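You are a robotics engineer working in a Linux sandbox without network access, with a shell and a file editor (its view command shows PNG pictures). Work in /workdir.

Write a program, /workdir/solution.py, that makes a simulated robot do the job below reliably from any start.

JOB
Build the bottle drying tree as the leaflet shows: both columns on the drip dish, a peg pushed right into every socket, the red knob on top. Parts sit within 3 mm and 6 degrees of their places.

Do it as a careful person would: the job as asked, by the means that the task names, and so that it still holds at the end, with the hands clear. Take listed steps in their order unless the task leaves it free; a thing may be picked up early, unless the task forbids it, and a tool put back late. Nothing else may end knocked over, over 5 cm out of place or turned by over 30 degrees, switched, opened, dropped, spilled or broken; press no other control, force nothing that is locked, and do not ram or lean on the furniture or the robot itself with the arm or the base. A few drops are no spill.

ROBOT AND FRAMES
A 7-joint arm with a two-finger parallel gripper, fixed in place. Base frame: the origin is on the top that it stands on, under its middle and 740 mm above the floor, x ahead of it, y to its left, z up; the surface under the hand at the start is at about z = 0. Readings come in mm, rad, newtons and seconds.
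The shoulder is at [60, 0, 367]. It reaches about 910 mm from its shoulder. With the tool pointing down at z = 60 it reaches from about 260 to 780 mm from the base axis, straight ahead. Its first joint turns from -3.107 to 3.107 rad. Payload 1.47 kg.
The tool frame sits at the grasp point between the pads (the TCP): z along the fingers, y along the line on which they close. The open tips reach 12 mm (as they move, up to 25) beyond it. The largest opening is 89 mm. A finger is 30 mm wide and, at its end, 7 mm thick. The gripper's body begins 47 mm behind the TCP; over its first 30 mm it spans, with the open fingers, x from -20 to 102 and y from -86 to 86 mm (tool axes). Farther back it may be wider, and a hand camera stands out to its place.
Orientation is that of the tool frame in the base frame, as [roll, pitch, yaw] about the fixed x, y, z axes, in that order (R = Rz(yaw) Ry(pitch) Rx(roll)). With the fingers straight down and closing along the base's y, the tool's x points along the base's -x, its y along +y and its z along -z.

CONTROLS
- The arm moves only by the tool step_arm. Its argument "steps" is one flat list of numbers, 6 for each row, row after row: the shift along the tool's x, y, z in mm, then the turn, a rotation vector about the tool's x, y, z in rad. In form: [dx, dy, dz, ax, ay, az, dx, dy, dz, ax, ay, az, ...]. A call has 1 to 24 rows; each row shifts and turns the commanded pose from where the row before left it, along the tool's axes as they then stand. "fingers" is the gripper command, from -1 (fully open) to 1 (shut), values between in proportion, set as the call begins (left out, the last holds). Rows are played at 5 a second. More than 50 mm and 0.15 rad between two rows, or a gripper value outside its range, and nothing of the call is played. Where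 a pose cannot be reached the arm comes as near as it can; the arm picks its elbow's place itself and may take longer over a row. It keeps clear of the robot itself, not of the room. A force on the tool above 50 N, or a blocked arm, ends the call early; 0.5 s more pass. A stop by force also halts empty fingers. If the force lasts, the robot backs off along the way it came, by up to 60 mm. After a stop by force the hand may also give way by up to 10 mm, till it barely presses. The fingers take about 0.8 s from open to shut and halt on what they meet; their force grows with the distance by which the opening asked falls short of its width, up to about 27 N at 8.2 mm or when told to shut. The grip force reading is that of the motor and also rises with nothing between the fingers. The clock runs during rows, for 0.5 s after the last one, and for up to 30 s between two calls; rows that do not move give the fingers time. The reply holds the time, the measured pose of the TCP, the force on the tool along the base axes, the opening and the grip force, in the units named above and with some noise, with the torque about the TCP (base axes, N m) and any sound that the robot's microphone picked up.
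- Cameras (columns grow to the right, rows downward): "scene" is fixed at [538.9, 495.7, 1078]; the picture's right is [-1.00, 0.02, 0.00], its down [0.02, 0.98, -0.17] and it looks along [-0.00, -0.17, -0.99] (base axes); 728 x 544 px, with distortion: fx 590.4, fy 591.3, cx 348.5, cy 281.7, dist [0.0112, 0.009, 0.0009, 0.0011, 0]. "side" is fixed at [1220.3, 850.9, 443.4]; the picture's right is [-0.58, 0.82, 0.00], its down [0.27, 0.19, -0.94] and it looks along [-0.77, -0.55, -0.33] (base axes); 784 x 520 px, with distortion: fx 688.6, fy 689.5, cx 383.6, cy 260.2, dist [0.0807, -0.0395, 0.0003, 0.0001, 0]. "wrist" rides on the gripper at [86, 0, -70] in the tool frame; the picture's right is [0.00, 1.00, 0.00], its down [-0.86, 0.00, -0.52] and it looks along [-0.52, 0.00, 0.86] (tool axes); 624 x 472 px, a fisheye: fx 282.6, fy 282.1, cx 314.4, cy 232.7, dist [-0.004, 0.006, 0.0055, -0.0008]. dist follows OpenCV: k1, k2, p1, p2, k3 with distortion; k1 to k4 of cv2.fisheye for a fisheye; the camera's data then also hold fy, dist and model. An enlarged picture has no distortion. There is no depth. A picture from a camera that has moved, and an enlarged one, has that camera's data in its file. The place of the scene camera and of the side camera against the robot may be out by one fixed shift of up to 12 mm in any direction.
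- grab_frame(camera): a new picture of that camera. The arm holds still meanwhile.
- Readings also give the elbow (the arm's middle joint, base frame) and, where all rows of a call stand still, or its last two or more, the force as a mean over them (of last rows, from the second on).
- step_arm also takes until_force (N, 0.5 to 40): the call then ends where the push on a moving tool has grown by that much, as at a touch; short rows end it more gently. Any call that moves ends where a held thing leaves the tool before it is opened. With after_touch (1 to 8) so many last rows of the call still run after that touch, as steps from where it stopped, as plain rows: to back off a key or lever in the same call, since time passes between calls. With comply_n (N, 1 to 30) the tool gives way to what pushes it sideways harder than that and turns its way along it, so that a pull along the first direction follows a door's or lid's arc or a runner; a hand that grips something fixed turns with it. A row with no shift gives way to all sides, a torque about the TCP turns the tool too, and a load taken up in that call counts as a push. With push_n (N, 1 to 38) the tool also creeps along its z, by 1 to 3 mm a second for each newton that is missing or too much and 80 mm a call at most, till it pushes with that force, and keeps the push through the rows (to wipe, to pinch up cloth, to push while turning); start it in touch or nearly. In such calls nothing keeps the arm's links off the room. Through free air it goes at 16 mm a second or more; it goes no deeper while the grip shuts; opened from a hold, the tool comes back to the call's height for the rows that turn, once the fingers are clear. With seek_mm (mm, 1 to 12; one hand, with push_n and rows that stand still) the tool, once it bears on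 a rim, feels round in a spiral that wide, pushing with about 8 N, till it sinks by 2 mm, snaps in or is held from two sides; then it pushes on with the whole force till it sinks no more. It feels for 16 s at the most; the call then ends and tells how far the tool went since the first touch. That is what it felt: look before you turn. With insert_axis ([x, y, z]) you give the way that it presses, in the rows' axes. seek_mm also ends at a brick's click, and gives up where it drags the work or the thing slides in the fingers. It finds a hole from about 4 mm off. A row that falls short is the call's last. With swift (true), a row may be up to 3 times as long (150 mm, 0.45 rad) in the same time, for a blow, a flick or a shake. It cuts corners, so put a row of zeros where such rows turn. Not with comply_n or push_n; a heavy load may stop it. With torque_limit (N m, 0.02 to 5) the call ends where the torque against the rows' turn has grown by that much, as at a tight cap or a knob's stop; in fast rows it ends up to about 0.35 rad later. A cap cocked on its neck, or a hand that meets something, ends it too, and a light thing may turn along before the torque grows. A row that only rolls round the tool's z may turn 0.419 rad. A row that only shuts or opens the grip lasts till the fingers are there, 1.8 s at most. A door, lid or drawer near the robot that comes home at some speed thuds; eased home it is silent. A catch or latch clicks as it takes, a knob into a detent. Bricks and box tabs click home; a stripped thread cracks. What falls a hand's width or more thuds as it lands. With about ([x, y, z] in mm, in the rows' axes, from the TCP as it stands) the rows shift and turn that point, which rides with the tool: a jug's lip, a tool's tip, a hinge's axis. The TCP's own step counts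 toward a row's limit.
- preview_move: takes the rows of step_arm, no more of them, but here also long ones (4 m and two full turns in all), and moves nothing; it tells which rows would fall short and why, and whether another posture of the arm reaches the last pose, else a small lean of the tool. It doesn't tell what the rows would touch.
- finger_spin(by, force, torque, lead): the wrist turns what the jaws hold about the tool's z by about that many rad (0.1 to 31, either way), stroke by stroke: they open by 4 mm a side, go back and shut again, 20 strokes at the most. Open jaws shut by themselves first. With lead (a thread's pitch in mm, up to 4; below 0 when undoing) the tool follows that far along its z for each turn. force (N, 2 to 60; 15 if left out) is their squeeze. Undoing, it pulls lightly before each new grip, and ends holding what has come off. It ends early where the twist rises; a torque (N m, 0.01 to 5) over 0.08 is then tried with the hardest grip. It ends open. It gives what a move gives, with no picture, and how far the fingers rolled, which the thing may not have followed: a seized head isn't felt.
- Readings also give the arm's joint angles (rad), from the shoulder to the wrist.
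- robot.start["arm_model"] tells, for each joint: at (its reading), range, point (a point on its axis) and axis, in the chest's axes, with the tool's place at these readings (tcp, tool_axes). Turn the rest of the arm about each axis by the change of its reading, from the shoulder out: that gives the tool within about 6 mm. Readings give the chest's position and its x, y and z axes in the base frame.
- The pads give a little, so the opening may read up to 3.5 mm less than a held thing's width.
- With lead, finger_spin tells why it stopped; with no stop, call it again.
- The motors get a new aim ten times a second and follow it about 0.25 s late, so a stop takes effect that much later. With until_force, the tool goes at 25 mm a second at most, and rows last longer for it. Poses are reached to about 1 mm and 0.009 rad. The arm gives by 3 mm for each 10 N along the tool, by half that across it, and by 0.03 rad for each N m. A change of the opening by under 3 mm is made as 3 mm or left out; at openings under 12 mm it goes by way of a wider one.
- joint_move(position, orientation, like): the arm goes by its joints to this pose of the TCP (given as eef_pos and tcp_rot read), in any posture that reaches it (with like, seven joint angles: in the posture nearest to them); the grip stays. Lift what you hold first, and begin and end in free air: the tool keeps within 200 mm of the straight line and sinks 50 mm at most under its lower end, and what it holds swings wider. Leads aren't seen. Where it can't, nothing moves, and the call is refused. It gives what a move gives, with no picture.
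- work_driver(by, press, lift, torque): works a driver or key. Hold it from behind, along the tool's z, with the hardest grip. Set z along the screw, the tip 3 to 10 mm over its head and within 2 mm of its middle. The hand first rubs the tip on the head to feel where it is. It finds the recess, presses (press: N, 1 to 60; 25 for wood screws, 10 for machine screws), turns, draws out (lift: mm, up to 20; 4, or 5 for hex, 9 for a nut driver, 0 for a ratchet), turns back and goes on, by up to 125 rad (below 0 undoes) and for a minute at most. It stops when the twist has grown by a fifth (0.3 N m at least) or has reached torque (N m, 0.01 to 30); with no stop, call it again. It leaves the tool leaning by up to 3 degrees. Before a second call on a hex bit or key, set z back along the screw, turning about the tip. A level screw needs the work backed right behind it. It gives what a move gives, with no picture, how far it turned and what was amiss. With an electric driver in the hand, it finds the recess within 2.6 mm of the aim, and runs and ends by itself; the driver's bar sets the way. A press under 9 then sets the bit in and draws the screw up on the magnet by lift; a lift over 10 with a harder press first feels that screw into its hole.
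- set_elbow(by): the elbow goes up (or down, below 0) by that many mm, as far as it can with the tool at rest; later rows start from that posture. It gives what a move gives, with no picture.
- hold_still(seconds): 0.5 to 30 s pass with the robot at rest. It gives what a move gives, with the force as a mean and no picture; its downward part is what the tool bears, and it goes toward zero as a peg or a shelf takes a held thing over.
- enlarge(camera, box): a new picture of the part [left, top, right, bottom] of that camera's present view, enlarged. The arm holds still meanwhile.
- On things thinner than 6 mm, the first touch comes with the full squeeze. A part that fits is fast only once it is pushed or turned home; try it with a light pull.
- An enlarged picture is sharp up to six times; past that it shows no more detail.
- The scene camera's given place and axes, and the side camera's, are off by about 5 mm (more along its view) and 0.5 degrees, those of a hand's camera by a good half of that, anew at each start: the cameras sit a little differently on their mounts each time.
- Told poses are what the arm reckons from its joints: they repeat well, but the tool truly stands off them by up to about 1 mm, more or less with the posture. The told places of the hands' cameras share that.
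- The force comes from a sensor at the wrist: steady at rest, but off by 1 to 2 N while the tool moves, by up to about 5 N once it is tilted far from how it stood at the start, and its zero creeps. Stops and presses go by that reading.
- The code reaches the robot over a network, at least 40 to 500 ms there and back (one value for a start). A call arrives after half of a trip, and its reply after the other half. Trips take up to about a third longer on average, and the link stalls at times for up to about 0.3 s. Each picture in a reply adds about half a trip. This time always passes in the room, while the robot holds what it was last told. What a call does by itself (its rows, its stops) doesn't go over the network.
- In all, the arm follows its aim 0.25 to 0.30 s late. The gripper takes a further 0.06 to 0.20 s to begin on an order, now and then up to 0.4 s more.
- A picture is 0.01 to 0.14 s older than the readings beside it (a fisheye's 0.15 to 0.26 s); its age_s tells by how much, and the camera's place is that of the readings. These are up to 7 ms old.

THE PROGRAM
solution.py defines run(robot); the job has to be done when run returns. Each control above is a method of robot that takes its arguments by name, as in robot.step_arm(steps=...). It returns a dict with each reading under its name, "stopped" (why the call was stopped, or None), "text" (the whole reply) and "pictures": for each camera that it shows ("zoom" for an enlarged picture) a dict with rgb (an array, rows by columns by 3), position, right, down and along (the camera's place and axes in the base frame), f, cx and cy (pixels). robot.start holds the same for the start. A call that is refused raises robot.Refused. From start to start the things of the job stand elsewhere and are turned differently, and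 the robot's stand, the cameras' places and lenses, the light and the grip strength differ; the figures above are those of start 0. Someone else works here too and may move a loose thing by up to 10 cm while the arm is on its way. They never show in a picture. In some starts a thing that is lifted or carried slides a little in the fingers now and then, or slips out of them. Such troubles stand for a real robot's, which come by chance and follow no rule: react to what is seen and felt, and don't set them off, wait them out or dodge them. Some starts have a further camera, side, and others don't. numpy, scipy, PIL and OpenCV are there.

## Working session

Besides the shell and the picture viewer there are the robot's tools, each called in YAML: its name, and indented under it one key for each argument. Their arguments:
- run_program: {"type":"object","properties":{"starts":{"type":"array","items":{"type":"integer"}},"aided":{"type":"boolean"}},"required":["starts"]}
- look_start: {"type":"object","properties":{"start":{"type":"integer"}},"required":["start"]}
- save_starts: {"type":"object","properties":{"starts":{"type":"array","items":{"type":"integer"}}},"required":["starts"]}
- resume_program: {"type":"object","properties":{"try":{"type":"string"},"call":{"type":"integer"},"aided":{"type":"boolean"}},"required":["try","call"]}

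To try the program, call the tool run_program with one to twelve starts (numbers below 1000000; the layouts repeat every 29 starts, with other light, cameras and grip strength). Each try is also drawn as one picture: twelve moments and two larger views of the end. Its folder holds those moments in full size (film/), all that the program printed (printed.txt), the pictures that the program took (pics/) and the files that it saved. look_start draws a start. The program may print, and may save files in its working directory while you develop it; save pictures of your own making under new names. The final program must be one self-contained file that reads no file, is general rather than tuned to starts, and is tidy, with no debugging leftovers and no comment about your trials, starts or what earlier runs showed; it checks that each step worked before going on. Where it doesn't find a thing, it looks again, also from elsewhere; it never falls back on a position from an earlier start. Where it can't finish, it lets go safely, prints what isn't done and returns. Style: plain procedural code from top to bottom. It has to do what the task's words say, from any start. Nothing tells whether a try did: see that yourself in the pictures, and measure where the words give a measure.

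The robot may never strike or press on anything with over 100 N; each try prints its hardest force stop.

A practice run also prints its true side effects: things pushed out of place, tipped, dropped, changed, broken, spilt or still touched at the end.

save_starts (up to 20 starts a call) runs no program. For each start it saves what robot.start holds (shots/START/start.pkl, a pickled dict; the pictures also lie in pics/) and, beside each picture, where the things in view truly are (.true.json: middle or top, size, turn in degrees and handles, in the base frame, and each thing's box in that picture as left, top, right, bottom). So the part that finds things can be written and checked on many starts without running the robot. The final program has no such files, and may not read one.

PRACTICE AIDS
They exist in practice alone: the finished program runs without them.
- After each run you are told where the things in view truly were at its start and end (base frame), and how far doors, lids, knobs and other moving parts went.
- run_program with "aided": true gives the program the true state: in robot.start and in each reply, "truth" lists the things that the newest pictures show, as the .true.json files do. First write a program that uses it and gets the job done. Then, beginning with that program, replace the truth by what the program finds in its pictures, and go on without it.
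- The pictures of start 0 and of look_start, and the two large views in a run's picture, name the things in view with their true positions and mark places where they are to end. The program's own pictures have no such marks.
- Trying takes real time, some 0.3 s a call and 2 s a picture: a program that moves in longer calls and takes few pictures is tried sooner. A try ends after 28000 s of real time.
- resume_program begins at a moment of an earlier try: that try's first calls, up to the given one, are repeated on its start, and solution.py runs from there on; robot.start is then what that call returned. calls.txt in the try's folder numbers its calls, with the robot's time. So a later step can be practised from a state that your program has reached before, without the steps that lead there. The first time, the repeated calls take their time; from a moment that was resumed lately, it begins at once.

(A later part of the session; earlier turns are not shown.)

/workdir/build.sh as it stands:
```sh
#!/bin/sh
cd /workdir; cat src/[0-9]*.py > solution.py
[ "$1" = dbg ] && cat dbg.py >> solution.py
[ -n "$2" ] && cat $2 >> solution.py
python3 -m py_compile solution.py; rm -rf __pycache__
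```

```bash
cd /workdir; cat src/40_plan.py src/50_move.py
```

```text
# ---------------------------------------------------------------- choosing grips and ways

STAND_OFF = 65.0  # how far the open hand stands back from a part to look at it
PLAY, TIGHT_PLAY = 22.0, 9.0  # how much wider than the part the fingers open
GRIP = np.dtype([('tool', float, (4, 4)), ('width', float), ('play', float), ('reluctance', float)])


def obstacles(without=None):
    found = TABLE + ROBOT_BODY + S['leaflet']
    if S['board'] is not None:
        found = found + placed(BOARD_BODY, S['board'])
    for thing in S['things']:
        if thing is not without and thing['state'] != 'held':
            found = found + placed(PARTS[thing['kind']]['body'], thing['pose'])
    return found


def list_grips(kind, holds, plays):
    """All tool poses on a part, in its frame, at which the fingers get round it, with their widths and plays."""
    grips = []
    for play in plays:
        for frame, width, beyond, rolls, leans, reluctance in holds:
            balls = np.vstack([hand_balls(opening) - [0, 0, back, 0] for opening, back in (
                (width + play, 0), (width + play, 15), (width + play, 35), (width + 4, 0))])
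            for roll in rolls:
                for lean in leans:
                    T = frame @ tool_pose(np.zeros(3), roll * DEG, lean * DEG) @ shift(0, 0, beyond - tip_reach(width))
                    if (room(apply(T, balls[:, :3]), PARTS[kind]['body']) - balls[:, 3]).min() > 1.0:
                        grips.append((T, width, play, reluctance + 0.4 * abs(lean * DEG) + 0.2 * (lean < 0)
                                      + 1.0 * (play < PLAY)))
    return np.array(grips, GRIP)


def grip_costs(kind, T, way_out, grips, around, leeway=0.0):
    """How awkward each grip is on a part at T in each of the part's turns, and the joint angles for it.

    The hand has to get there with open fingers, and to move the part by way_out with shut ones."""
    turns = np.array(PARTS[kind]['turns'])
    tools = (T @ turns[None] @ grips['tool'][:, None]).reshape(-1, 4, 4)
    jaws = np.repeat(np.c_[grips['width'], grips['play']], len(turns), 0)
    cost, joints = np.full(len(tools), np.inf), np.zeros((len(tools), 7))
    for shut, play in np.unique(jaws, axis=0):
        live = np.flatnonzero((jaws == (shut, play)).all(1) & (tools[:, 2, 2] < 0.2))
        q, awkward = postures(tools[live])
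        wide = shut + play
        for opening, move in ((wide, None), (shut, None), (wide, -STAND_OFF), (wide, -25.0), (shut, way_out)):
            live, q, awkward = (a[np.isfinite(awkward)] for a in (live, q, awkward))
            if not len(live):
                break
            there = q
            if move is not None:
                moved = tools[live] @ shift(Z * move) if np.isscalar(move) else shift(move) @ tools[live]
                there, also = postures(moved, q)
                awkward = np.maximum(awkward, also) + np.where(np.abs(there - q).max(1) < 0.7, 0, np.inf)
            centres, radii = arm_balls(there, opening)
            margin = np.clip(0.1 * norm(centres[0] - centres[0, 0]) - 3.5, 0.6, 12) * play / PLAY
            slack = room(centres, around) - radii - margin + leeway
            awkward = awkward + np.where(slack.min(1) < 0, np.inf, 0.12 * np.exp(-(slack / margin).min(1).clip(0) / 2))
        cost[live], joints[live] = awkward, q
    return cost.reshape(len(grips), -1) + grips['reluctance'][:, None], joints.reshape(len(grips), -1, 7)


def way_into(place):
    return place['pose'][:3, 2] * (place['entry'] + 32) if place['entry'] else Z * (36 + place.get('lift', 0))


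def place_costs(kind, place, grips, around, leeway=0.0):
    """As grip_costs, for a place with a pose and a depth of entry. The knob needs a quarter turn of freedom."""
    cost, joints = grip_costs(kind, place['pose'], way_into(place), grips, around, leeway)
    if kind == 'knob' and place['entry']:
        smooth = np.abs(np.roll(joints, -1, 1) - joints).max(2) < 0.8
        cost = np.max([np.roll(np.where(smooth, cost, np.inf), -i, 1) for i in range(-3, 4)], 0)
    return cost, joints


def empty_holes():
    return [dict(pose=T, entry=22.0, state='racked') for T in S['board'] @ RACK_HOLES
            if all(t['state'] == 'held' or norm(t['pose'][:3, 3] - T[:3, 3]) > 15 for t in S['things'])]


def spare_places(kind, around, rests=None):
    """Where a part could be put down for a while, the handiest first."""
    part, places = PARTS[kind], []
    spots = [apply(S['board'], (x, y, 0)) for x in (-200, -100, 0, 100, 200) for y in (195, -170)]
    spots = [p for p in spots if room(p + Z * 60, [o for o in around if o is not TABLE[0]]) > 47 and on_table(p)
             and room(p + Z * 100, around) > 80]
    spots = sorted(spots, key=lambda p: abs(norm((p - SHOULDER)[:2]) - 520))[:3]
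    for tilt, roll in rests or part['rests'][kind == 'peg':]:
        for p in spots:
            home = math.atan2(-p[1], SHOULDER[0] - p[0])
            headings = (0, 30, -30, 60, -60, 90, -90, 120, -120) if tilt else (0, 30, 60) if kind == 'column' else (0,)
            for heading in headings:
                T = resting(part, p, home + heading * DEG, tilt, roll)
                above_ground = apply(T, part['balls'][:, :3]) + Z * 25
                if (room(above_ground, around) - part['balls'][:, 3]).min() > 12:
                    places.append(dict(pose=T, entry=0.0, state='loose'))
    return places


def way_out_of(thing):
    return Z * 35 if thing['state'] == 'loose' else thing['pose'][:3, 2] * 36


def choose_grip(thing, goal, grips, leeway):
    """The best of the grips on a thing (cost, tool pose on it, width, play, posture) and the place to take it to.

    That place is the goal if one grip serves for both, and else a spare place for a new grip."""
    kind, around = thing['kind'], obstacles(thing)
    turns = np.array(PARTS[kind]['turns'])
    here, joints = grip_costs(kind, thing['pose'], way_out_of(thing), grips, around, leeway)
    here = here + 0.04 * norm(joints - S['q'])
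    tools = thing['pose'] @ turns[None] @ grips['tool'][:, None]
    for failed in thing['failed grips']:
        here = here + 3 * ((tools[..., :3, :3] * failed[:3, :3]).sum((2, 3)) > 2.6)
    usable = np.argsort(here.min(1))[:np.isfinite(here.min(1)).sum()]
    if not len(usable):
        return dict(cost=np.inf)

    def best(place, among):
        there, joints_there = place_costs(kind, place, grips[among], around)
        swing = norm(joints[among][:, :, None] - joints_there[:, None])
        total = (here[among][:, :, None] + there[:, None] + 0.05 * swing).min(2) - grips['reluctance'][among, None]
        i, j = np.unravel_index(total.argmin(), total.shape)
        grip = grips[among[i]]
        return dict(cost=total[i, j], tool=turns[j] @ grip['tool'], width=grip['width'], play=grip['play'],
                    q=joints[among[i], j], place=place, leeway=leeway)

    chosen = best(goal, usable)
    if chosen['cost'] < 5 + 6 * thing['detours']:
        return chosen
    onward = S['grips'][kind][0]
    at_goal = place_costs(kind, goal, onward, around)[0].min(1) - onward['reluctance']
    order = np.argsort(at_goal + onward['reluctance'])[:min(150, np.isfinite(at_goal).sum())]
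    for place in empty_holes() * (kind == 'peg') + spare_places(kind, around) if len(order) else []:
        choice = best(place, usable[:600 // len(turns)])
        if choice['cost'] + 2 < chosen['cost']:
            then = place_costs(kind, place, onward[order], around)[0].min(1) + at_goal[order]
            choice['cost'] += 2 + min(then.min(), 12 + 3 * math.acos(np.clip(place['pose'][2, 2], -1, 1)))
            chosen = min(chosen, choice, key=lambda option: option['cost'])
    return chosen


def held_costs(place):
    """How awkward the present grip is at a place, in each of the held part's turns, and the joint angles for it."""
    thing = S['held']
    grip = np.array([(inverse(thing['in_hand']), thing['width'], thing['play'], 0.0)], GRIP)
    cost, joints = place_costs(thing['kind'], place, grip, obstacles(), leeway=2.5)
    return cost[0] + 0.05 * norm(joints[0] - S['q']), joints[0]


def place_for_held(wanted, lift=0.0):
    """The first of the wanted places that the present grip serves for, or else a spare place."""
    thing, around = S['held'], obstacles()
    up = thing['pose'][2, :3]
    as_it_hangs = [(math.acos(np.clip(up[2], -1, 1)), math.atan2(up[1], -up[0]))]
    for place in wanted + spare_places(thing['kind'], around) + spare_places(thing['kind'], around, as_it_hangs):
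        place['lift'] = lift
        if np.isfinite(held_costs(place)[0].min()):
            return place
    raise Trouble(f'there is no place for the {thing["kind"]}')


def leaving(q, back, aside, height):
    """The postures on a way from q: back along the tool or aside from the tree, then up as the reach allows."""
    T, way = forward(q[None])[0][0], [q]
    out, away = ((T[:3, 3] - point) * [1, 1, 0] for point in (SHOULDER, S['board'][:3, 3] if aside else SHOULDER))
    T = shift(aside * away / norm(away)) @ T @ shift(0, 0, -back)
    steps = np.array([0, -30, 30, -60, 60, -100, -150])
    legs = [[T]] * (back + aside > 0)
    legs += [[shift(Z * height + step * out / norm(out)) @ T for step in steps]] * (height > 0)
    for poses in legs:
        there, cost = postures(np.array(poses), way[-1])
        cost = cost + np.abs(steps[:len(poses)]) / 60 + np.abs(there - way[-1]).max(1)
        if np.isfinite(cost.min()):
            way.append(there[cost.argmin()])
    return way


def sweep(corners):
    """Joint angles along straight joint moves through the corners, one row of step_arm apart."""
    path = [corners[0]]
    for a, b in zip(corners, corners[1:]):
        T = forward(np.linspace(a, b, 9))[0]
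        rows = 8 * max(norm(np.diff(T[:, :3, 3], axis=0)).max() / 38,
                       max(norm(rotation_between(*pair)) for pair in zip(T, T[1:])) / 0.12, np.abs(b - a).max() / 1.4)
        path += [*np.linspace(a, b, math.ceil(rows) + 1)[1:], b]


def gaps_along(q):
    """The centres of the balls of the arm and of what it holds, their distances from all that is known, and
    the same with the height heeded that things not yet found may have."""
    centres, radii = arm_balls(q, S['opening'])
    if S['held']:
        balls = PARTS[S['held']['kind']]['balls']
        centres = np.concatenate([apply(forward(q)[0] @ S['held']['in_hand'], balls[:, :3]), centres], 1)
        radii = np.r_[balls[:, 3], radii]
    gaps = room(centres, obstacles()) - radii
    return centres, gaps, np.minimum(gaps, centres[..., 2] - radii - S['unknown height'])


def route(start, end):
    """The postures at the corners of the lowest way that keeps clear of everything, or None."""
    legs = [(0, 0, height) for height in (0, 50, 100, 160, 230, 310)] + [(70, 0, height) for height in (0, 90, 200)]
    legs += [(0, 50, height) for height in (100, 230) if S['board'] is not None]
    starts, ends = ([leaving(q, *leg) for leg in legs] for q in (start, end))
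    best, best_slack = None, -np.inf
    effort = np.dot(legs, (3, 6, 1))
    for i, j in sorted(np.ndindex(len(legs), len(legs)), key=lambda pair: effort[list(pair)].sum()):
        corners = starts[i] + ends[j][::-1]
        path = sweep(corners)
        fine = np.linspace(path[:-1], path[1:], 3, endpoint=False).swapaxes(0, 1).reshape(-1, 7)
        centres, gaps, wary = gaps_along(np.vstack([fine, end]))
        wanted = np.minimum(np.minimum(*[wary[k] - 1 + 0.15 * norm(centres - centres[k]) for k in (0, -1)]), 22)
        slack = (wary - wanted).min()
        if slack > best_slack and (gaps - np.minimum(np.minimum(gaps[0], gaps[-1]) - 1, 5)).min() > 0:
            best, best_slack = corners, slack
        if best_slack > -2:
            break
    return best


# ---------------------------------------------------------------- moving

HIGH = 400.0  # at this height the fingers are above everything on the table


def note(reply):
    """Keeps the readings of a reply, and where a held thing now is."""
    S['tool'] = shift(reply['eef_pos']) @ turn(Rotation.from_euler('xyz', reply['tcp_rot']).as_rotvec())
    S['q'], S['opening'] = np.array(reply['joint angles']), reply['opening']
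    held = S['held']
    if held:
        held['pose'] = S['tool'] @ held['in_hand']
        if S['opening'] < 5:
            S['held'] = None
            forget(held)
            raise Trouble(f'the {held["kind"]} slipped out of the fingers')
        if abs(S['opening'] - held['width']) > 2.5:
            held['width'] = S['opening']
            raise Trouble(f'the {held["kind"]} shifted in the fingers')
    return reply.get('stopped')


def forget(thing):
    """Strikes a thing off the list, and keeps where it last was."""
    S['things'] = [other for other in S['things'] if other is not thing]
    S['last seen'] = thing['pose']


def play(poses, **options):
    """Takes the tool through poses that are a row apart. Returns why it was stopped, or None."""
    poses = list(poses)
    for first in range(0, len(poses), 23):
        chain = [S['tool'], *poses[first:first + 23]]
        rows = [np.r_[(inverse(a) @ b)[:3, 3], rotation_between(a, b)] for a, b in zip(chain, chain[1:])]
        if norm(rows[0][:3]) > 49 or norm(rows[0][3:]) > 0.148:
            return 'the arm is off its way'
        stopped = note(S['robot'].step_arm(steps=np.r_[np.concatenate(rows), np.zeros(6)].tolist(), **options))
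        if stopped:
            return stopped
    return None


def glide(T, stride=25.0, **options):
    """Moves the tool straight to a pose, by at most stride mm a row."""
    start = S['tool']
    move, spin = T[:3, 3] - start[:3, 3], rotation_between(start, T)
    count = max(1, math.ceil(max(norm(move) / stride, norm(spin) / 0.1)))
    return play([shift(move * i / count) @ start @ turn(spin * i / count) for i in range(1, count + 1)], **options)


def settle(T, tip=np.zeros(3)):
    """Corrects the tool's pose until a point of the tool frame is where it would be at T."""
    for _ in range(3):
        if norm(apply(T, tip) - apply(S['tool'], tip)) < 0.45 and norm(rotation_between(T, S['tool'])) < 0.006:
            break
        if glide(T):
            raise Trouble('the hand met something')


def finger_order(opening):
    return float(np.clip(1 - 2 * opening / 89, -1, 1))


def set_fingers(opening):
    note(S['robot'].step_arm(steps=[0.0] * 6, fingers=finger_order(opening)))


def swing(a, b):
    """Goes from one posture to another by joint moves, in pieces so short that the tool keeps near their chords."""
    along = forward(np.linspace(a, b, 9))[0][:, :3, 3]
    sag = along[[0, -1], 2].min() - along[:, 2].min()
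    if norm(along - np.linspace(along[0], along[-1], 9)).max() > 150 or sag > 35:
        return swing(a, (a + b) / 2) or swing((a + b) / 2, b)
    T = forward(b[None])[0][0]
    try:
        return note(S['robot'].joint_move(position=T[:3, 3].tolist(), like=b.tolist(),
                                          orientation=Rotation.from_matrix(T[:3, :3]).as_euler('xyz').tolist()))
    except S['robot'].Refused:
        return play(forward(sweep([a, b]))[0][1:])


def arrived(q):
    T = forward(q[None])[0][0]
    return norm(T[:3, 3] - S['tool'][:3, 3]) < 8 and norm(rotation_between(T, S['tool'])) < 0.03


def carry(path):
    """Follows postures slowly, in rows. Gives up where the arm, which picks its own elbow, strays from them."""
    for piece in np.array_split(path[1:], math.ceil((len(path) - 1) / 14)):
        if play(forward(piece)[0]):
            raise Trouble('the arm met something on its way')
        if not arrived(piece[-1]) or np.abs(S['q'] - piece[-1]).max() > 0.5:
            return arrived(path[-1]) and gaps_along(S['q'][None])[1][0, -3:].min() > 75
    return True


def back_away():
    """Moves the hand a little out of a tight spot, without turning it. Returns whether it did."""
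    centres, gaps, _ = gaps_along(S['q'][None])
    around = obstacles()
    ways = np.array([way for way in np.ndindex(3, 3, 2) if way != (1, 1, 0)]) - [1, 1, 0]
    ways = 45 * ways / norm(ways)[:, None]
    moved = centres + np.multiply.outer([0.25, 0.5, 0.75, 1], ways)[:, :, None]
    after = room(moved, around) - room(centres, around) + gaps
    worth = (np.minimum(after[-1], 60).mean(1) + np.minimum(after[-1].min(1), 60) + 0.2 * ways[:, 2]
             - 0.1 * np.maximum(norm(S['tool'][:3, 3] + ways - SHOULDER), 600))
    worth[(after < np.minimum(gaps - 1, 4)).any((0, 2))] = -np.inf
    return gaps.min() < 60 and np.isfinite(worth.max()) and not glide(shift(ways[worth.argmax()]) @ S['tool'])


def clear_route(q):
    """A way to a posture. Where there is none from here, the hand first backs away."""
    for _ in range(6):
        corners = route(S['q'], q)
        if corners:
            return corners
        if not back_away():
            break
    raise Trouble('there is no clear way for the arm')


def travel(q, opening=None):
    """Goes to a posture by a clear way."""
    if opening is not None and abs(opening - S['opening']) > 4:
        set_fingers(opening)
    if S['held'] and carry(sweep(clear_route(q))):
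        return
    corners = clear_route(q)
    if any(swing(a, b) for a, b in zip(corners, corners[1:])) or not arrived(q):
        raise Trouble('the arm did not get where it was sent')


def parking_places():
    """Postures with the hand high and drawn in, the nearest first."""
    q, cost = postures(np.array([tool_pose((SHOULDER[0] + 300 * math.cos(a), 300 * math.sin(a), 430), a)
                                 for a in np.linspace(-0.9, 1.7, 7)]))
    return sorted(q[np.isfinite(cost)], key=lambda place: abs(place[0] - S['q'][0]))


def clear_the_view(points):
    """Moves the arm, if need be, to where it hides the fewest of the points from the scene camera."""
    eye = lens('scene')['pose'][:3, 3]
    places = [S['q'], *parking_places()]
    best = int(np.argmin([hidden_by_arm(q, eye, points).mean() + 0.002 * i for i, q in enumerate(places)]))
    if best:
        travel(places[best])


def viewpoint(point, heading=0.0, lean=0.5, distance=260.0):
    """Points the wrist camera at a place, about as asked, and returns whether it could.

    The heading counts from straight away from the robot."""
    mount, outward = S['mount'], math.atan2(point[1], point[0] - SHOULDER[0])
    ways = [(share, more, farther) for share in (1, 0.7, 0.4, 0) for more in (0, -0.25, 0.25, -0.5, 0.5, 0.8)
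            for farther in (0, 50, 110)]
    q, cost = postures(np.array([
        tool_pose(point, outward + share * heading, lean + more) @ shift(-apply(mount, Z * (distance + farther)))
        for share, more, farther in ways]))
    cost += [2 * (1 - share) + 2 * abs(more) + farther / 60 for share, more, farther in ways]
    centres, radii = arm_balls(q, 89)
    gaps = np.minimum(room(centres, obstacles()), centres[..., 2] - S['unknown height']) - radii
    cost[gaps.min(1) < 20] = np.inf
    if not np.isfinite(cost.min()):
        return False
    travel(q[cost.argmin()], None if S['held'] else 89)
    return True


# ---------------------------------------------------------------- taking pictures

def lens(name):
    """A camera as it stands now, with its first picture."""
    view = camera(S['robot'].start['pictures'][name], name)
    if name == 'wrist':
        view['pose'] = S['tool'] @ S['mount'] @ S['correction']['wrist']
    return view


def grab(name):
    return camera(S['robot'].grab_frame(camera=name)['pictures'][name], name)


def zoom(name, points, margin):
    """An enlarged picture of some points and a margin round them."""
    view = lens(name)
    size = np.array(view['rgb'].shape[1::-1])
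    points = np.atleast_2d(points)
    uv = project(view, points)
    spare = margin * view['f'] / norm(points - view['pose'][:3, 3])[:, None]
    low, high = (uv - spare).min(0), (uv + spare).max(0)
    half = min(max((high - low).max() / 2, size[0] / 12), size[1] / 2 - 1, 0.72 * view['f'])
    middle = np.clip((low + high) / 2, half, size - half)
    corners = [int(round(value)) for value in (*(middle - half), *(middle + half))]
    return camera(S['robot'].enlarge(camera=name, box=corners)['pictures']['zoom'], name)


def measure(view, thing, doubt, frame=None, guess=None):
    """Fits a known thing to a picture. Returns its pose and the share of its edges that were found."""
    others = [other for other in S['things'] if other is not thing]
    guess = thing['pose'] if guess is None else guess
    return fit(view, PARTS[thing['kind']], guess, doubt, blockers_of(others), frame)


def in_sight(view, thing):
    """Whether a picture shows enough of a thing to measure it."""
    others = [other for other in S['things'] if other is not thing]
    return len(visible_edges(view, PARTS[thing['kind']], thing['pose'], blockers_of(others))[0]) >= 40
```

```bash
cd /workdir; cat src/60_task.py
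```

```text
# ---------------------------------------------------------------- the board and the loose parts

LOOSE_HEIGHT, TREE_HEIGHT = 135.0, 295.0  # how high things that are not found yet may stand


def new_thing(kind, T, state):
    """A part that is 'loose', 'racked' (standing in a hole or on a spigot), 'held' or 'fitted'."""
    return {'kind': kind, 'pose': T, 'state': state, 'failures': 0, 'detours': 0, 'failed grips': []}


def table_points():
    """Places all over the part of the table on which the work may lie."""
    return apply(S['board'], [(x, y, 40) for x in range(-400, 401, 50) for y in range(-200, 301, 50)])


def look_at_dish():
    """Finds the dish, with the scene camera or else with the wrist camera. Returns a wide picture and its place."""
    S['unknown height'] = TREE_HEIGHT
    point = find_dish(grab('scene'))
    for q in parking_places()[::2]:
        if point is None:
            travel(q)
            point = find_dish(grab('scene'))
            point = find_dish(grab('wrist')) if point is None else point
    for heading in (0, 1.2, -1.2) if point is not None else ():
        if viewpoint(point + Z * 50, heading, distance=430):
            wide = zoom('wrist', point + Z * 50, 270)
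            seen = find_dish(wide)
            if seen is not None:
                return wide, fit(wide, DISH, shift(seen), [3, 3, 4, 0.004, 0.004, 0.001])[0]
    raise Trouble('the drip dish is nowhere to be seen')


def best_fit(view, part, guesses, doubt):
    return max((fit(view, part, T, doubt) for T in guesses), key=lambda result: result[1])


def fit_board(view, pegs, guesses):
    """The board's pose from the pegs that stand on it, at given poses in its frame."""
    shapes = [solid([(6, 24), (6, 98), (4, PEG_LENGTH)], 24, T, spacing=5) for T in pegs]
    board, share = best_fit(view, dict(colour=None, middle=Z * 50, solids=shapes), guesses,
                            [1, 1, 2, 0.003, 0.003, 0.04])
    if share < 0.4:
        raise Trouble('the pegs are not on the board')
    return level(board)


def follow_board():
    """Finds the board again when it may have been moved, and takes along all that rides on it."""
    S['board in doubt'], was = False, S['board']
    riders = [t for t in S['things'] if t is not S['held'] and ground(t['pose'][:3, 3]) > was[2, 3]]
    wide, T = look_at_dish()
    board = fit_board(wide, [inverse(was) @ t['pose'] for t in riders if t['kind'] == 'peg'],
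                      [shift(T[:3, 3] - was[:3, 3]) @ was @ turn(Z * a * DEG) for a in range(-36, 37, 6)])
    board[2, 3] = was[2, 3]
    if norm(apply(board, X * 165) - apply(was, X * 165)) + norm(board[:3, 3] - was[:3, 3]) > 4:
        S['board'] = board
        for thing in riders:
            thing['pose'] = board @ inverse(was) @ thing['pose']


def locate_board():
    """Finds the board by the dish and the racked pegs, and calibrates both cameras on the dish."""
    wide, T = look_at_dish()
    close = zoom('wrist', apply(T, Z * 65), 30)
    T = best_fit(close, DISH, [T @ turn(Z * a * DEG) for a in (0, 30, 60)], [1.5, 1.5, 2, 0.003, 0.003, 0.2])[0]
    S['board'] = fit_board(wide, RACK_HOLES, [T @ turn(Z * k * 90 * DEG) for k in range(4)])
    S['leaflet'], S['unknown height'] = placed(LEAFLET_SIDE, S['board']), LOOSE_HEIGHT
    views = []
    for heading, lean in ((None, None), (1.6, 0.0), (0.0, 0.2), (-1.6, 0.0)):
        if heading is not None:
            viewpoint(apply(S['board'], Z * 60), heading, lean, 240)
            close = zoom('wrist', apply(S['board'], Z * 62), 35)
        T, share = fit(close, DISH, S['board'], [3, 3, 2, 0.005, 0.005, 0.03])
        if share < 0.5:
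            raise Trouble('the drip dish is not where it was')
        views.append((close, T))
    views.append((wide, fit(wide, DISH, S['board'], [2, 2, 2, 0.005, 0.005, 0.005])[0]))
    correction, S['board'], misfit = calibrate(views, S['board'])
    if misfit > 0.8:
        raise Trouble('the pictures of the drip dish do not agree')
    S['correction']['wrist'] = correction
    S['things'] = [new_thing('peg', S['board'] @ hole, 'racked') for hole in RACK_HOLES]
    clear_the_view(table_points())
    view = zoom('scene', apply(S['board'], Z * 40), 170)
    point = find_dish(view)
    if point is not None:
        T, share = fit(view, DISH, shift(point - S['board'][:3, 3]) @ S['board'], [4, 4, 12, 0.001, 0.001, 0.001])
        if share > 0.4:
            S['correction']['scene'] = inverse(view['told']) @ S['board'] @ inverse(T) @ view['pose']


def level(T):
    return shift(T[:3, 3]) @ turn(Z * math.atan2(T[1, 0], T[0, 0]))


def count(kind):
    """How many parts of a kind are still to be found."""
    return sum(step[0] == kind for step in STEPS) - sum(thing['kind'] == kind for thing in S['things'])


def add_thing(kind, T):
    if T is not None and on_table(T[:3, 3]):
        S['things'].append(new_thing(kind, T, 'loose'))


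def scan(view):
    """Adds the columns and the knob that a picture shows and that are not known yet."""
    for kind in ('column', 'knob'):
        for point in find_patches(view, kind, S['things']) if count(kind) else []:
            if count(kind):
                add_thing(kind, recognise(zoom(view['name'], point, PARTS[kind]['radius'] + 25), kind, S['things']))


def look_in(view, kind, places):
    """Adds a missing part that a picture shows on or in one of the places, though perhaps not right home."""
    for place in places:
        if count(kind) and all(norm(t['pose'][:3, 3] - place[:3, 3]) > 8 for t in S['things'] if t['kind'] == kind):
            thing = new_thing(kind, place, 'racked')
            guesses = [place @ shift(0, 0, z) @ turn(Z * a * DEG)
                       for z in (0, 20) for a in ((0, 30, 60) if kind == 'column' else (0,))]
            thing['pose'], share = max((measure(view, thing, [1, 1, 5, 0.06, 0.06, 0.15], place, T) for T in guesses),
                                       key=lambda result: result[1])
            if share > 0.65 and in_sight(view, thing):
                S['things'].append(thing)


def survey(step):
    """Finds all parts whose place is not known: with the scene camera, and then with the wrist camera."""
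    kind = STEPS[step][0]
    if count(kind) and S['last seen'] is not None:
        for place in [goal_of(step)] + empty_holes() * (kind == 'peg'):
            T = place['pose']
            if count(kind) and norm(apply(inverse(T), S['last seen'][:3, 3]) * [2.5, 2.5, 1]) < 130:
                if viewpoint(apply(T, PARTS[kind]['middle']), lean=0.1, distance=250):
                    look_in(zoom('wrist', corners_of(PARTS[kind], T), 30), kind, [T])
    if count('column') or count('knob'):
        S['unknown height'] = LOOSE_HEIGHT
        clear_the_view(table_points())
        scan(grab('scene'))
    spots = [(x, y, 0) for y in (100, -120, 280) for x in (0, -250, 250)] + [(0, 0, 1.3), (0, 0, -1.3)]
    for x, y, heading in spots:
        if (count('column') or count('knob')) and viewpoint(apply(S['board'], (x, y, 40)), heading, distance=420):
            scan(grab('wrist'))
    S['unknown height'] = 0.0
    while count('peg'):
        search_for_peg(S['last seen'])


def search_for_peg(last):
    """Finds a peg that has gone from where it last was, looking ever farther afield."""
    near, middle = apply(last, Z * 50) * [1, 1, 0] + Z * 30, apply(S['board'], Z * 30)
    around = [apply(S['board'], (x, y, 30)) for x in (-280, 0, 280) for y in (-100, 170)]
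    missing, tried = count('peg'), []
    for name, point, heading in [('wrist', near, 0), ('scene', near, 0), *[('scene', p, 0) for p in around],
                                 *[('wrist', middle, a) for a in (0, 1.5, -1.5)], *[('wrist', p, 0) for p in around]]:
        if name == 'scene':
            clear_the_view(point + 100 * np.array([X, Y, -X, -Y, 0 * X]))
        elif not viewpoint(point, heading, 0.1 if heading else 0.5, 380):
            continue
        view = zoom(name, point, 200)
        if name == 'wrist':
            look_in(view, 'peg', [hole['pose'] for hole in empty_holes()])
        for place, _ in find_rods(view, S['things'])[:2]:
            if count('peg') == missing and all(norm(place - other) > 25 for other in tried):
                tried.append(place)
                if viewpoint(place, distance=240):
                    add_thing('peg', recognise_peg(zoom('wrist', place, 85), S['things']))
        if count('peg') < missing:
            return
    raise Trouble('a peg is nowhere to be seen')


# ---------------------------------------------------------------- picking and placing

def goal_of(step):
    kind, carrier, seat = STEPS[step]
    base = S['board'] if carrier is None else S['fitted'][carrier]['pose']
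    return dict(pose=base @ seat, entry=PARTS[kind]['entry'], state='fitted', step=step)


def offset(kind, T, goal):
    """How far a part at T is from a pose: in mm at its foot, and in rad whichever way round it is."""
    if kind == 'column':
        angle = min(norm(rotation_between(T, goal @ symmetry)) for symmetry in PARTS[kind]['turns'])
    else:
        angle = math.acos(min(T[:3, 2] @ goal[:3, 2], 1))
    return norm(T[:3, 3] - goal[:3, 3]), angle


def plan_grip(thing, goal):
    """The best grip on a thing. A loose peg may go in with either end."""
    ends = [thing['pose']]
    if thing['kind'] == 'peg' and thing['state'] == 'loose':
        ends.append(thing['pose'] @ turn_about(Z * PEG_LENGTH / 2, X * math.pi))
    chosen, end = dict(cost=np.inf), ends[0]
    usual, every = S['grips'][thing['kind']]
    for grips, leeway, good_enough in ((usual, 0.0, 0), (every, 0.0, 11), (every, 2.0, 99), (every, 4.0, 99)):
        for T in ends if chosen['cost'] > good_enough else []:
            thing['pose'] = T
            choice = choose_grip(thing, goal, grips, leeway)
            if choice['cost'] < chosen['cost']:
                chosen, end = choice, T
    thing['pose'] = end
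    return chosen


def look_closely(thing):
    """Measures a thing that is in front of the wrist camera."""
    part, before, loose = PARTS[thing['kind']], thing['pose'], thing['state'] == 'loose'
    view = zoom('wrist', corners_of(part, before), 20 if loose else 12)
    T, share = measure(view, thing, [6, 6, 3, 0.04, 0.04, 0.1] if loose else [1.5, 1.5, 2, 0.02, 0.02, 0.02])
    if share < 0.55:
        T, share = measure(view, thing, [7, 7, 7, 0.1, 0.1, 0.15] if loose else [1.5, 1.5, 2, 0.08, 0.08, 0.1], before)
    if share < 0.55:
        forget(thing)
        S['board in doubt'] = not loose
        raise Trouble(f'the {thing["kind"]} is not where it was')
    if thing['kind'] != 'column':
        T = T @ turn(Z * rotation_between(T, before)[2])
    thing['pose'] = grounded(view, part, T) if loose else T


def approach(thing, goal):
    """Brings the open hand in front of a thing and measures it there. Returns the grip to take."""
    kind = thing['kind']
    for _ in range(4):
        choice = plan_grip(thing, goal)
        before = thing['pose']
        if not np.isfinite(choice['cost']):
            if viewpoint(apply(before, PARTS[kind]['middle']), 1.3 * (thing['failures'] % 3 - 1), 0.3, 220):
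                look_closely(thing)
            raise Trouble(f'no grip on the {kind} will do')
        tool = before @ choice['tool'] @ shift(0, 0, -STAND_OFF)
        try:
            travel(postures(tool[None], choice['q'])[0][0], choice['width'] + choice['play'])
        except Trouble:
            thing['failed grips'].append(tool)
            raise
        look_closely(thing)
        T = thing['pose']
        grip = np.array([(choice['tool'], choice['width'], choice['play'], 0.0)], GRIP)
        moved = apply(T @ choice['tool'], Z * 12) - apply(before @ choice['tool'], Z * 12)
        if norm(moved) < 12 and norm(rotation_between(T, before)) < 10 * DEG and np.isfinite(
                grip_costs(kind, T, way_out_of(thing), grip, obstacles(thing), choice['leeway'] + 1.5)[0][0, 0]):
            return choice
    raise Trouble(f'the {kind} does not stay put')


def pick(thing, choice):
    """Takes hold of a thing from the stand-off and lifts it out of where it was."""
    kind, tool = thing['kind'], thing['pose'] @ choice['tool']
    glide(tool @ shift(0, 0, -STAND_OFF + 10))
    touched = glide(tool, until_force=7.0)
    if touched and norm(tool[:3, 3] - S['tool'][:3, 3]) > 3.5:
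        thing['failed grips'].append(tool)
        glide(tool @ shift(0, 0, -STAND_OFF))
        raise Trouble(f'the hand met something on its way to the {kind}')
    if not touched:
        settle(tool)
        if kind == 'peg' and thing['state'] == 'loose':
            touched = glide(tool @ shift(0, 0, 4), stride=1.0, until_force=3.0)
    if touched:
        glide(S['tool'] @ shift(0, 0, -1.0))
    set_fingers(0)
    if not -4.5 < S['opening'] - choice['width'] < 2.5:
        set_fingers(choice['width'] + choice['play'])
        glide(tool @ shift(0, 0, -STAND_OFF))
        thing['failed grips'].append(tool)
        raise Trouble(f'the fingers did not get the {kind}')
    way_out = way_out_of(thing)
    in_hand = inverse(S['tool']) @ thing['pose']
    in_hand[1, 3] -= apply(in_hand @ choice['tool'], Z * 15)[1]
    thing.update(state='held', in_hand=in_hand, width=S['opening'], play=choice['play'])
    S['held'] = thing
    if glide(shift(way_out) @ S['tool'], until_force=20.0):
        raise Trouble(f'the {kind} does not come free')


def hover(place):
    """Carries the held thing to a little way before a place. Returns the turn of it that suits the arm there."""
    thing = S['held']
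    cost, joints = held_costs(place)
    if not np.isfinite(cost.min()):
        raise Trouble(f'the {thing["kind"]} cannot be put there with this grip')
    symmetry = PARTS[thing['kind']]['turns'][cost.argmin()]
    tool = shift(way_into(place)) @ place['pose'] @ symmetry @ inverse(thing['in_hand'])
    travel(postures(tool[None], joints[cost.argmin()])[0][0])
    return symmetry


def measure_held(view, suspicious):
    """Finds out how the held thing sits in the fingers now, and returns whether it is seen there.

    It may have slid far, downwards or lengthwise, and a column may have been caught again by its spigot."""
    thing = S['held']
    pads, across, was = S['tool'] @ shift(0, 0, 14), S['tool'][:3, 1], thing['pose']
    doubt = np.array([2, 0.5, 3, 0.015, 0.05, 0.06 if thing['kind'] == 'column' else 0.02])
    T, share = measure(view, thing, doubt, pads)
    if suspicious or share < 0.6:
        if thing['kind'] == 'column' and S['opening'] < 17.5:
            x, y, _ = across @ was[:3, :3]
            was = was @ turn(Z * (math.atan2(y, x) % (90 * DEG) - 45 * DEG))
        ways = [way - across * (way @ across) for way in (-Z, -was[:3, 2])]
        for move in [0 * Z] + [way * length for length in (10, 20, 30, 42) for way in ways]:
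            other, more = measure(view, thing, doubt * [2, 1, 1.5, 1, 2.5, 1], pads, shift(move) @ was)
            if more > share + 0.02:
                T, share = other, more
    if share > 0.4:
        thing.update(pose=T, in_hand=inverse(S['tool']) @ T)
    return share > 0.4


def measure_carrier(view, step):
    """Finds out where the dish or the column that takes a step's part now is, if it is in sight."""
    carrier = STEPS[step][1]
    if carrier is None:
        blockers = blockers_of(S['things'])
        if len(visible_edges(view, DISH, S['board'], blockers)[0]) < 60:
            return
        T, share = fit(view, DISH, S['board'], [2, 2, 0.3, 0.001, 0.001, 0.005], blockers)
    elif in_sight(view, S['fitted'][carrier]):
        T, share = measure(view, S['fitted'][carrier], [1.5, 1.5, 0.7, 0.012, 0.012, 0.04])
    else:
        return
    if share < 0.4:
        S['board in doubt'] = True
        raise Trouble('the tree is not where it was')
    if carrier is None:
        S['board'] = T
    else:
        S['fitted'][carrier]['pose'] = T


def carrier_corners(step):
    carrier = STEPS[step][1]
    if carrier is None:
        return corners_of(DISH, S['board'])
    return corners_of(PARTS['column'], S['fitted'][carrier]['pose'])


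def axis_of(place):
    return way_into(place) / norm(way_into(place))


def depth_left(place):
    """How far the held thing still has to go to its place."""
    return (S['held']['pose'][:3, 3] - place['pose'][:3, 3]) @ axis_of(place)


def press(place, force):
    """Pushes the held thing towards its place until it bears. Returns how far it then still has to go."""
    glide(shift(-axis_of(place) * (depth_left(place) + 5)) @ S['tool'], until_force=force)
    return depth_left(place)


def feel_for_square(place, above):
    """Turns the knob till its square hole goes over the spigot.

    The hole is hidden, but the nearer it is to fitting, the deeper the knob sinks on the spigot's bevel."""
    foot, axis = place['pose'][:3, 3], place['pose'][:3, 2]
    guesses, angles, depths = np.arange(-45, 45, 0.25) * DEG, [], []
    for attempt, aside in enumerate(np.array([0, 30, -30, 10, -10, 0, 0, 4, -4, 0]) * DEG):
        angle = aside
        if attempt > 2:
            miss = np.array(angles) - guesses[:, None]
            rest = np.array(depths) + 15 / (np.abs(np.cos(miss)) + np.abs(np.sin(miss)))
            best = guesses[np.abs(rest - np.median(rest, axis=1, keepdims=True)).sum(1).argmin()]
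            angle = best + aside
        tool = turn_about(foot, axis * angle) @ above
        glide(shift(axis * (place['entry'] + 1 - depth_left(place))) @ S['tool'])
        glide(tool)
        settle(tool, S['held']['in_hand'][:3, 3])
        glide(shift(axis * (15 - depth_left(place))) @ S['tool'], stride=1.0, until_force=3.0)
        if depth_left(place) < 17:
            return
        angles.append(angle)
        depths.append(depth_left(place))


def put(place):
    """Puts the held thing in a place, lets go and stands back."""
    thing = S['held']
    kind, step = thing['kind'], place.get('step')
    symmetry = hover(place)
    for attempt in range(4):
        points = corners_of(PARTS[kind], thing['pose'])
        view = zoom('wrist', points if step is None else np.vstack([points, carrier_corners(step)]), 8)
        expected = thing['pose']
        if not measure_held(view, attempt > 0):
            raise Trouble(f'the {kind} is not to be seen in the hand')
        if step is not None:
            measure_carrier(view, step)
            place = goal_of(step)
        if norm(expected[:3, 3] - thing['pose'][:3, 3]) > 12 or norm(rotation_between(expected, thing['pose'])) > 0.1:
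            symmetry = hover(place)
            continue
        tool, axis = place['pose'] @ symmetry @ inverse(thing['in_hand']), axis_of(place)
        before = shift(axis * (place['entry'] + 6)) @ tool
        if not glide(before, until_force=7.0):
            settle(before, thing['in_hand'][:3, 3])
            if kind == 'knob' and place['entry']:
                feel_for_square(place, shift(axis * (place['entry'] + 1)) @ tool)
            slack = 1.5 if place['entry'] else 8.0
            if press(place, 7.0) < slack or press(place, 10.0) < slack + 0.5:
                break
        glide(shift(way_into(place)) @ tool)
    else:
        raise Trouble(f'the {kind} does not go into its place')
    if kind == 'knob' and step is not None:
        square_up(place)
    release(place['state'])
    if step is not None:
        S['fitted'][step] = thing


def release(state):
    thing, S['held'] = S['held'], None
    thing['state'] = state
    set_fingers(thing['width'] + thing['play'])
    glide(S['tool'] @ shift(0, 0, -STAND_OFF))


def set_down():
    """Lowers the held thing by touch, over a spare place if there is a way to one, and lets go of it."""
    thing = S['held']
    try:
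        hover(place_for_held([], lift=40.0))
    except Trouble as trouble:
        print(f'Trouble: {trouble}.')
    if S['held']:
        glide(shift(-Z * S['tool'][2, 3]) @ S['tool'], until_force=4.0)
        forget(thing)
        release('loose')


def sits_right(view, step):
    """Whether a picture shows a step's part in its place on what carries it."""
    thing, goal = S['fitted'][step], goal_of(step)['pose']
    guess = goal @ level(inverse(goal) @ shift(goal[:3, 3] - thing['pose'][:3, 3]) @ thing['pose'])
    T, share = measure(view, thing, [0.4, 0.4, 2, 0.025, 0.025, 0.04], goal @ shift(0, 0, 12), guess)
    if share < 0.5 or not in_sight(view, thing):
        return False
    thing['pose'] = T
    distance, angle = offset(thing['kind'], T, goal)
    return distance < 2.5 and angle < 5 * DEG


def check_tree():
    """Looks the tree over from up to four sides. A part that is not in its place has to be fitted again."""
    doubtful = [step for step, thing in enumerate(S['fitted']) if thing]
    middle = apply(S['board'], Z * (110 if S['fitted'][5] is None else 170))
    for heading, lean in ((0, 0.0), (1.4, 0.0), (-1.4, 0.0), (0, 0.5)):
        if doubtful and viewpoint(middle, heading, lean, 300):
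            tree = [corners_of(PARTS[thing['kind']], thing['pose']) for thing in S['fitted'] if thing]
            view = zoom('wrist', np.vstack([*tree, carrier_corners(0)]), 10)
            measure_carrier(view, 0)
            doubtful = [step for step in doubtful if not sits_right(view, step)]
    for step in reversed(doubtful):
        if any(S['fitted'][other] for other, (_, carrier, _) in enumerate(STEPS) if carrier == step):
            raise Trouble('a column does not sit right')
        S['fitted'][step]['state'], S['fitted'][step] = 'racked', None


def square_up(place):
    """Turns the columns to the middle of their play by the seated knob, if they are far from it."""
    columns = [S['fitted'][step] for step in (0, 5)]
    view = zoom('wrist', np.vstack([corners_of(PARTS['column'], column['pose']) for column in columns]), 8)
    seen = [measure(view, column, [1, 1, 0.5, 0.01, 0.01, 0.04])[0] for column in columns]
    if max(offset('column', T, S['board'] @ turn(Z * a * DEG))[1] for T, a in zip(seen, (0, 45))) < 1.3 * DEG:
        return
    foot, axis, tool = place['pose'][:3, 3], place['pose'][:3, 2], S['tool']
    play([turn_about(foot, axis * a * DEG) @ tool for a in range(1, 16)], torque_limit=0.15)
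    tool = turn_about(foot, -axis * 0.8 * DEG) @ S['tool']
    for plays in (5, 2, 3):
        glide(turn_about(foot, -axis * plays * YAW_PLAY) @ tool)


def next_part(kind, goal):
    """The nearest spare part of a kind. One that is in the way or has fallen comes first, a troublesome one last."""
    spare = [thing for thing in S['things'] if thing['kind'] == kind and thing['state'] != 'fitted']
    if not spare:
        raise Trouble(f'no {kind} is to be found')
    return min(spare, key=lambda t: norm(t['pose'][:2, 3] - SHOULDER[:2]) + 600 * t['failures']
               - 1000 * (kind == 'peg' and t['state'] == 'loose')
               - 9000 * (norm(t['pose'][:3, 3] - goal['pose'][:3, 3]) < 30))


def do_step(step):
    """Fetches a part for one step of the leaflet and fits it, or puts it down for a better grip."""
    kind, goal = STEPS[step][0], goal_of(step)
    thing = S['held'] or next_part(kind, goal)
    thing['failures'] += 1
    if S['held']:
        if thing['failures'] > 4 or not measure_held(zoom('wrist', corners_of(PARTS[kind], thing['pose']), 40), True):
            set_down()
            return
        place = place_for_held([goal] * (thing['failures'] < 4) + empty_holes() * (kind == 'peg'))
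    else:
        choice = approach(thing, goal)
        thing['failures'], place = 1, choice['place']
        pick(thing, choice)
    put(place)
    thing['failures'] = 0
    if place is not goal:
        thing['detours'] += 1
        return
    view = zoom('wrist', np.vstack([corners_of(PARTS[kind], thing['pose']), carrier_corners(step)]), 8)
    measure_carrier(view, step)
    if not sits_right(view, step):
        raise Trouble(f'the {kind} does not seem to sit right')


def work(after_trouble):
    """Does the next thing that is to be done. Returns whether the tree is built and checked."""
    if not S['things']:
        locate_board()
    if S['board in doubt']:
        follow_board()
    S['unknown height'] = 0.0
    if not S['held']:
        if None in S['fitted']:
            survey(S['fitted'].index(None))
        if after_trouble or None not in S['fitted']:
            check_tree()
    if None not in S['fitted']:
        return True
    do_step(S['fitted'].index(None))
    return False


def run(robot):
    S.clear()
    S.update({'robot': robot, 'correction': dict(scene=np.eye(4), wrist=np.eye(4)), 'board': None,
              'board in doubt': False, 'leaflet': [], 'unknown height': TREE_HEIGHT, 'things': [], 'held': None,
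              'last seen': None, 'fitted': [None] * len(STEPS),
              'grips': {kind: (list_grips(kind, part['holds'], [PLAY]),
                               list_grips(kind, part['holds'] + part['rare_holds'], [PLAY, TIGHT_PLAY]))
                        for kind, part in PARTS.items()}})
    note(robot.start)
    S['mount'] = inverse(S['tool']) @ camera(robot.start['pictures']['wrist'], 'wrist')['told']
    glide(shift(Z * max(HIGH - S['tool'][2, 3], 0)) @ S['tool'], fingers=-1.0)
    done, troubles = False, []
    for _ in range(45):
        try:
            done, troubles = work(bool(troubles)), []
        except (Trouble, robot.Refused) as trouble:
            print(f'Trouble: {trouble}.')
            troubles.append(str(trouble))
        if done or len(troubles) == 10 or any(troubles.count(text) == 4 for text in troubles):
            break
    try:
        if S['held']:
            set_down()
        travel(parking_places()[0], 89)
    except (Trouble, robot.Refused) as trouble:
        print(f'The arm is not drawn in: {trouble}.')
    left = [kind for (kind, _, _), thing in zip(STEPS, S['fitted']) if not thing]
    print('The tree is built.' if done else f'Not done: {", ".join(left) or "the last check of the tree"}.')
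```

```bash
cd /workdir; cat drop.py; cat slips.py; cat dbg.py; ls runs | tail -30
```

```text
_carry2=carry
def carry(path):
    if 'plan' not in _D:
        rng=_D['rng']=np.random.default_rng(int(abs(sum(S['robot'].start['eef_pos']))*10)+SEED)
        _D['plan']=PLAN(rng)
    step=S['fitted'].index(None) if None in S['fitted'] else -1
    if step in _D['plan'] and len(path)>6:
        _D['plan'].remove(step)
        k=int(np.clip(_D['rng'].uniform(0,FAR)*len(path),2,len(path)-1))
        _carry2(path[:k])
        T=forward(path[k:k+3])[0]; chain=[S['tool'],*T]
        rows=[np.r_[(inverse(a)@b)[:3,3],rotation_between(a,b)] for a,b in zip(chain,chain[1:])]
        _log('STOP','forced drop step',step,_p(S['held']['pose']))
        S['robot'].step_arm(steps=np.concatenate(rows).tolist(),fingers=finger_order(S['opening']+12))
        note(S['robot'].step_arm(steps=[0.0]*6,fingers=1.0))
        return False
    return _carry2(path)
SEED=0
FAR=0.4
PLAN=lambda rng:[0,5,10,int(rng.choice([1,2,3,4,6,7,8,9]))]
import re,glob,sys,numpy as np
for f in sorted(glob.glob('runs/*/log.txt')):
    if f[5:8]<sys.argv[1]: continue
    L=open(f).read().split('\n'); kind=None; out=[]; forced=False
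    for i,l in enumerate(L):
        m=re.search(r'==== step (\d+) (\w+)',l)
        if m: kind=m[2]+m[1]
        m=re.search(r'slid \[(.*?)\] \[(.*?)\]',l)
        if m:
            v=np.array(m[1].split(),float); a=np.array(m[2].split(),float)
            if np.linalg.norm(v)>2.5: out.append(f'{kind} slid {v} {np.linalg.norm(a):.0f}d')
        if 'forced' in l: forced=True
        if 'left the tool' in l: out.append(f'{kind} LEFT')
        if 'not where it was' in l or 'did not get the' in l: out.append(f'{kind} MOVED')
    if out: print(f[5:-8],'; '.join(out))

# ======== debug wrappers (not part of the final program)
import time as _time, pickle as _pickle, traceback as _tb
np.set_printoptions(precision=1,suppress=True,linewidth=200)
_D=dict(n=0,views=[],clock=0,last=None,pic=0,fits=[])
def _p(T): return '%s t%.1f h%.0f y%.1f'%(T[:3,3],np.degrees(np.arccos(min(1,T[2,2]))),np.degrees(np.arctan2(T[1,2],T[0,2])),np.degrees(np.arctan2(T[1,0],T[0,0])))
_f=open('log.txt','w')
def _log(*a):
    print('[%d|%.0f]'%(_D['n'],_D['clock']),*a,flush=True,file=_f)
    if a[0] in('STOP',) or a[0].startswith('end'): print('[%d]'%_D['n'],*a)
class _Proxy:
    def __init__(s,r): s.r=r; s.start=r.start; s.Refused=r.Refused
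    def __getattr__(s,name):
        def f(**k):
            _D['n']+=1; _D['pic']+=name in('enlarge','grab_frame')
            try: r=getattr(s.r,name)(**k)
            except s.Refused as e: _log('STOP','refused',name,e); raise
            _D['clock']=r.get('clock',_D['clock']); _D['last']=r
            if 'truth' in r and r['truth']: _D['truth']=r['truth']
            if r.get('stopped') and 'as much as was asked' not in r['stopped']: _log('STOP',name,r['stopped'])
            if 'out of reach' in str(r.get('text')): _log('REACH',name)
            return r
        return f
_camera=camera
def camera(picture,name):
    v=_camera(picture,name); v['id']=_D['n']; v['pic']=_D['pic']; v['tool']=S['tool']; v['opening']=S['opening']; return v
_fit=fit
def fit(view,part,T,doubt,blockers=(),frame=None):
    R,share=_fit(view,part,T,doubt,blockers,frame)
    name=([k for k in PARTS if PARTS[k] is part]+['dish' if part is DISH else 'other'])[0]
    _log('  fit',name,view['name'],view['id'],'%.2f'%share,_p(R),'moved',R[:3,3]-T[:3,3],'%.1fdeg'%np.degrees(norm(rotation_between(T,R))))
    _D['fits'].append(dict(view={k:v for k,v in view.items() if k not in('rgb','smooth','ov','green','red','blockers')},name=name,T=T,doubt=doubt,frame=frame,R=R,share=share,board=S['board'],others=[([k for k in PARTS if PARTS[k]['solids'] is b] or [None],p) for p,b in blockers]))
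    if 'ov' not in view: view['ov']=view['rgb'].copy()
    if share>view.get('best_'+name,0) or view['name']=='wrist':
        if view['name']=='scene': view['ov']=view['rgb'].copy()
        view['best_'+name]=share
        for u in visible_edges(view,part,R,blockers)[1]: cv2.circle(view['ov'],tuple(np.int32(np.rint(u*16))),14,(255,0,255) if name!='peg' else (0,120,255),-1,cv2.LINE_AA,4)
        cv2.imwrite('ov_%03d.jpg'%view['id'],view['ov'][...,::-1])
    return R,share
_measure_held=measure_held
def measure_held(view,x):
    a=S['held']['in_hand']; ok=_measure_held(view,x); b=S['held']['in_hand']
    d=b@inverse(a); _log('  in hand: slid',apply(d,Z*14)-Z*14,np.degrees(Rotation.from_matrix(d[:3,:3]).as_rotvec()),'' if ok else 'NOT SEEN'); return ok
_travel=travel
def travel(q,opening=None):
    c=_D['clock']; _travel(q,opening)
    if np.abs(S['q']-q)[4:].max()>.4: _log('  travel dq',np.round(S['q']-q,2).tolist(),'q',np.round(q,2).tolist())
_choose=choose_grip
def choose_grip(thing,goal,*a,**k):
    t=_time.process_time(); c=_choose(thing,goal,*a,**k)
    if 'tool' not in c: _log('grip none',thing['kind'],_p(thing['pose'])); return c
    g=c['tool']
    _log('grip',thing['kind'],thing['state'],_p(thing['pose']),'cost%.1f w%d+%d h%d lean%d'%(c['cost'],c['width'],c['play'],apply(g,Z*12)[2],np.degrees(np.arccos(np.clip(-g[2,2],-1,1)))),'->','goal' if c['place'] is goal else _p(c['place']['pose']),'%.1fs'%(_time.process_time()-t))
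    return c
_push=press
def press(place,force):
    r=_push(place,force); _log('  push',force,'left %.1f'%depth_left(place),'lat',apply(inverse(place['pose']),S['held']['pose'][:3,3])[:2],'F',np.array(_D['last']['wrist_force'])@place['pose'][:3,:3]); return r
_offset=offset
def offset(kind,T,goal):
    r=_offset(kind,T,goal); _log('  offset',kind,apply(inverse(goal),T[:3,3]),'%.1fdeg'%np.degrees(r[1])); return r
_calibrate=calibrate
def calibrate(v,b):
    r=_calibrate(v,b); _log('calib',r[0][:3,3],Rotation.from_matrix(r[0][:3,:3]).as_rotvec()*1000,_p(r[1]),'%.2f'%r[2]); return r
def _dump(name):
    _pickle.dump({k:v for k,v in S.items() if k not in('robot','grips')}|dict(start=dict(S['robot'].start)if name=='begin' else None),open('state_%s.pkl'%name,'wb'))
_check=check_tree
def check_tree():
    _log('==== check'); _check()
_carry=carry
def carry(path):
    r=_carry(path)
    if not r: _log('  carry strayed',np.round(S['q'],2).tolist())
    return r
_route=route
def route(a,b):
    r=_route(a,b)
    if r is None: _log('  no route',np.round(a,2).tolist(),np.round(b,2).tolist())
    return r
_do=do_step
def do_step(step):
    _log('==== step',step,STEPS[step][0]); _dump('%03d'%_D['n']); _do(step)
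def _tinit(s,*a):
    Exception.__init__(s,*a); _log('TROUBLE',*a)
Trouble.__init__=_tinit
_run=run
def run(robot):
    t=_time.process_time()
    try: _run(_Proxy(robot))
    except Exception: print(_tb.format_exc()[-900:])
    _dump('end'); _pickle.dump(_D['fits'],open('fits.pkl','wb')); _log('end; cpu %.0f'%(_time.process_time()-t))
020_start36
020_start37
020_start38
020_start39
020_start40
020_start41
021_start1
021_start10
021_start13
021_start2
021_start3
021_start5
021_start7
021_start8
022_start0
022_start12
022_start14
022_start15
022_start17
022_start20
022_start24
022_start4
022_start6
022_start9
023_start1
023_start11
023_start19
023_start3
023_start5
023_start8
```

```bash
cd /workdir; sed -i 's/^SEED=.*/SEED=5/; s/^FAR=.*/FAR=0.7/; s/^PLAN=.*/PLAN=lambda rng:[int(rng.choice([1,2,3,4])),int(rng.choice([6,7,8,9]))]/' drop.py; tail -3 drop.py; ./build.sh dbg drop.py; cp -r src src_v023
```

```text
SEED=5
FAR=0.7
PLAN=lambda rng:[int(rng.choice([1,2,3,4])),int(rng.choice([6,7,8,9]))]
```

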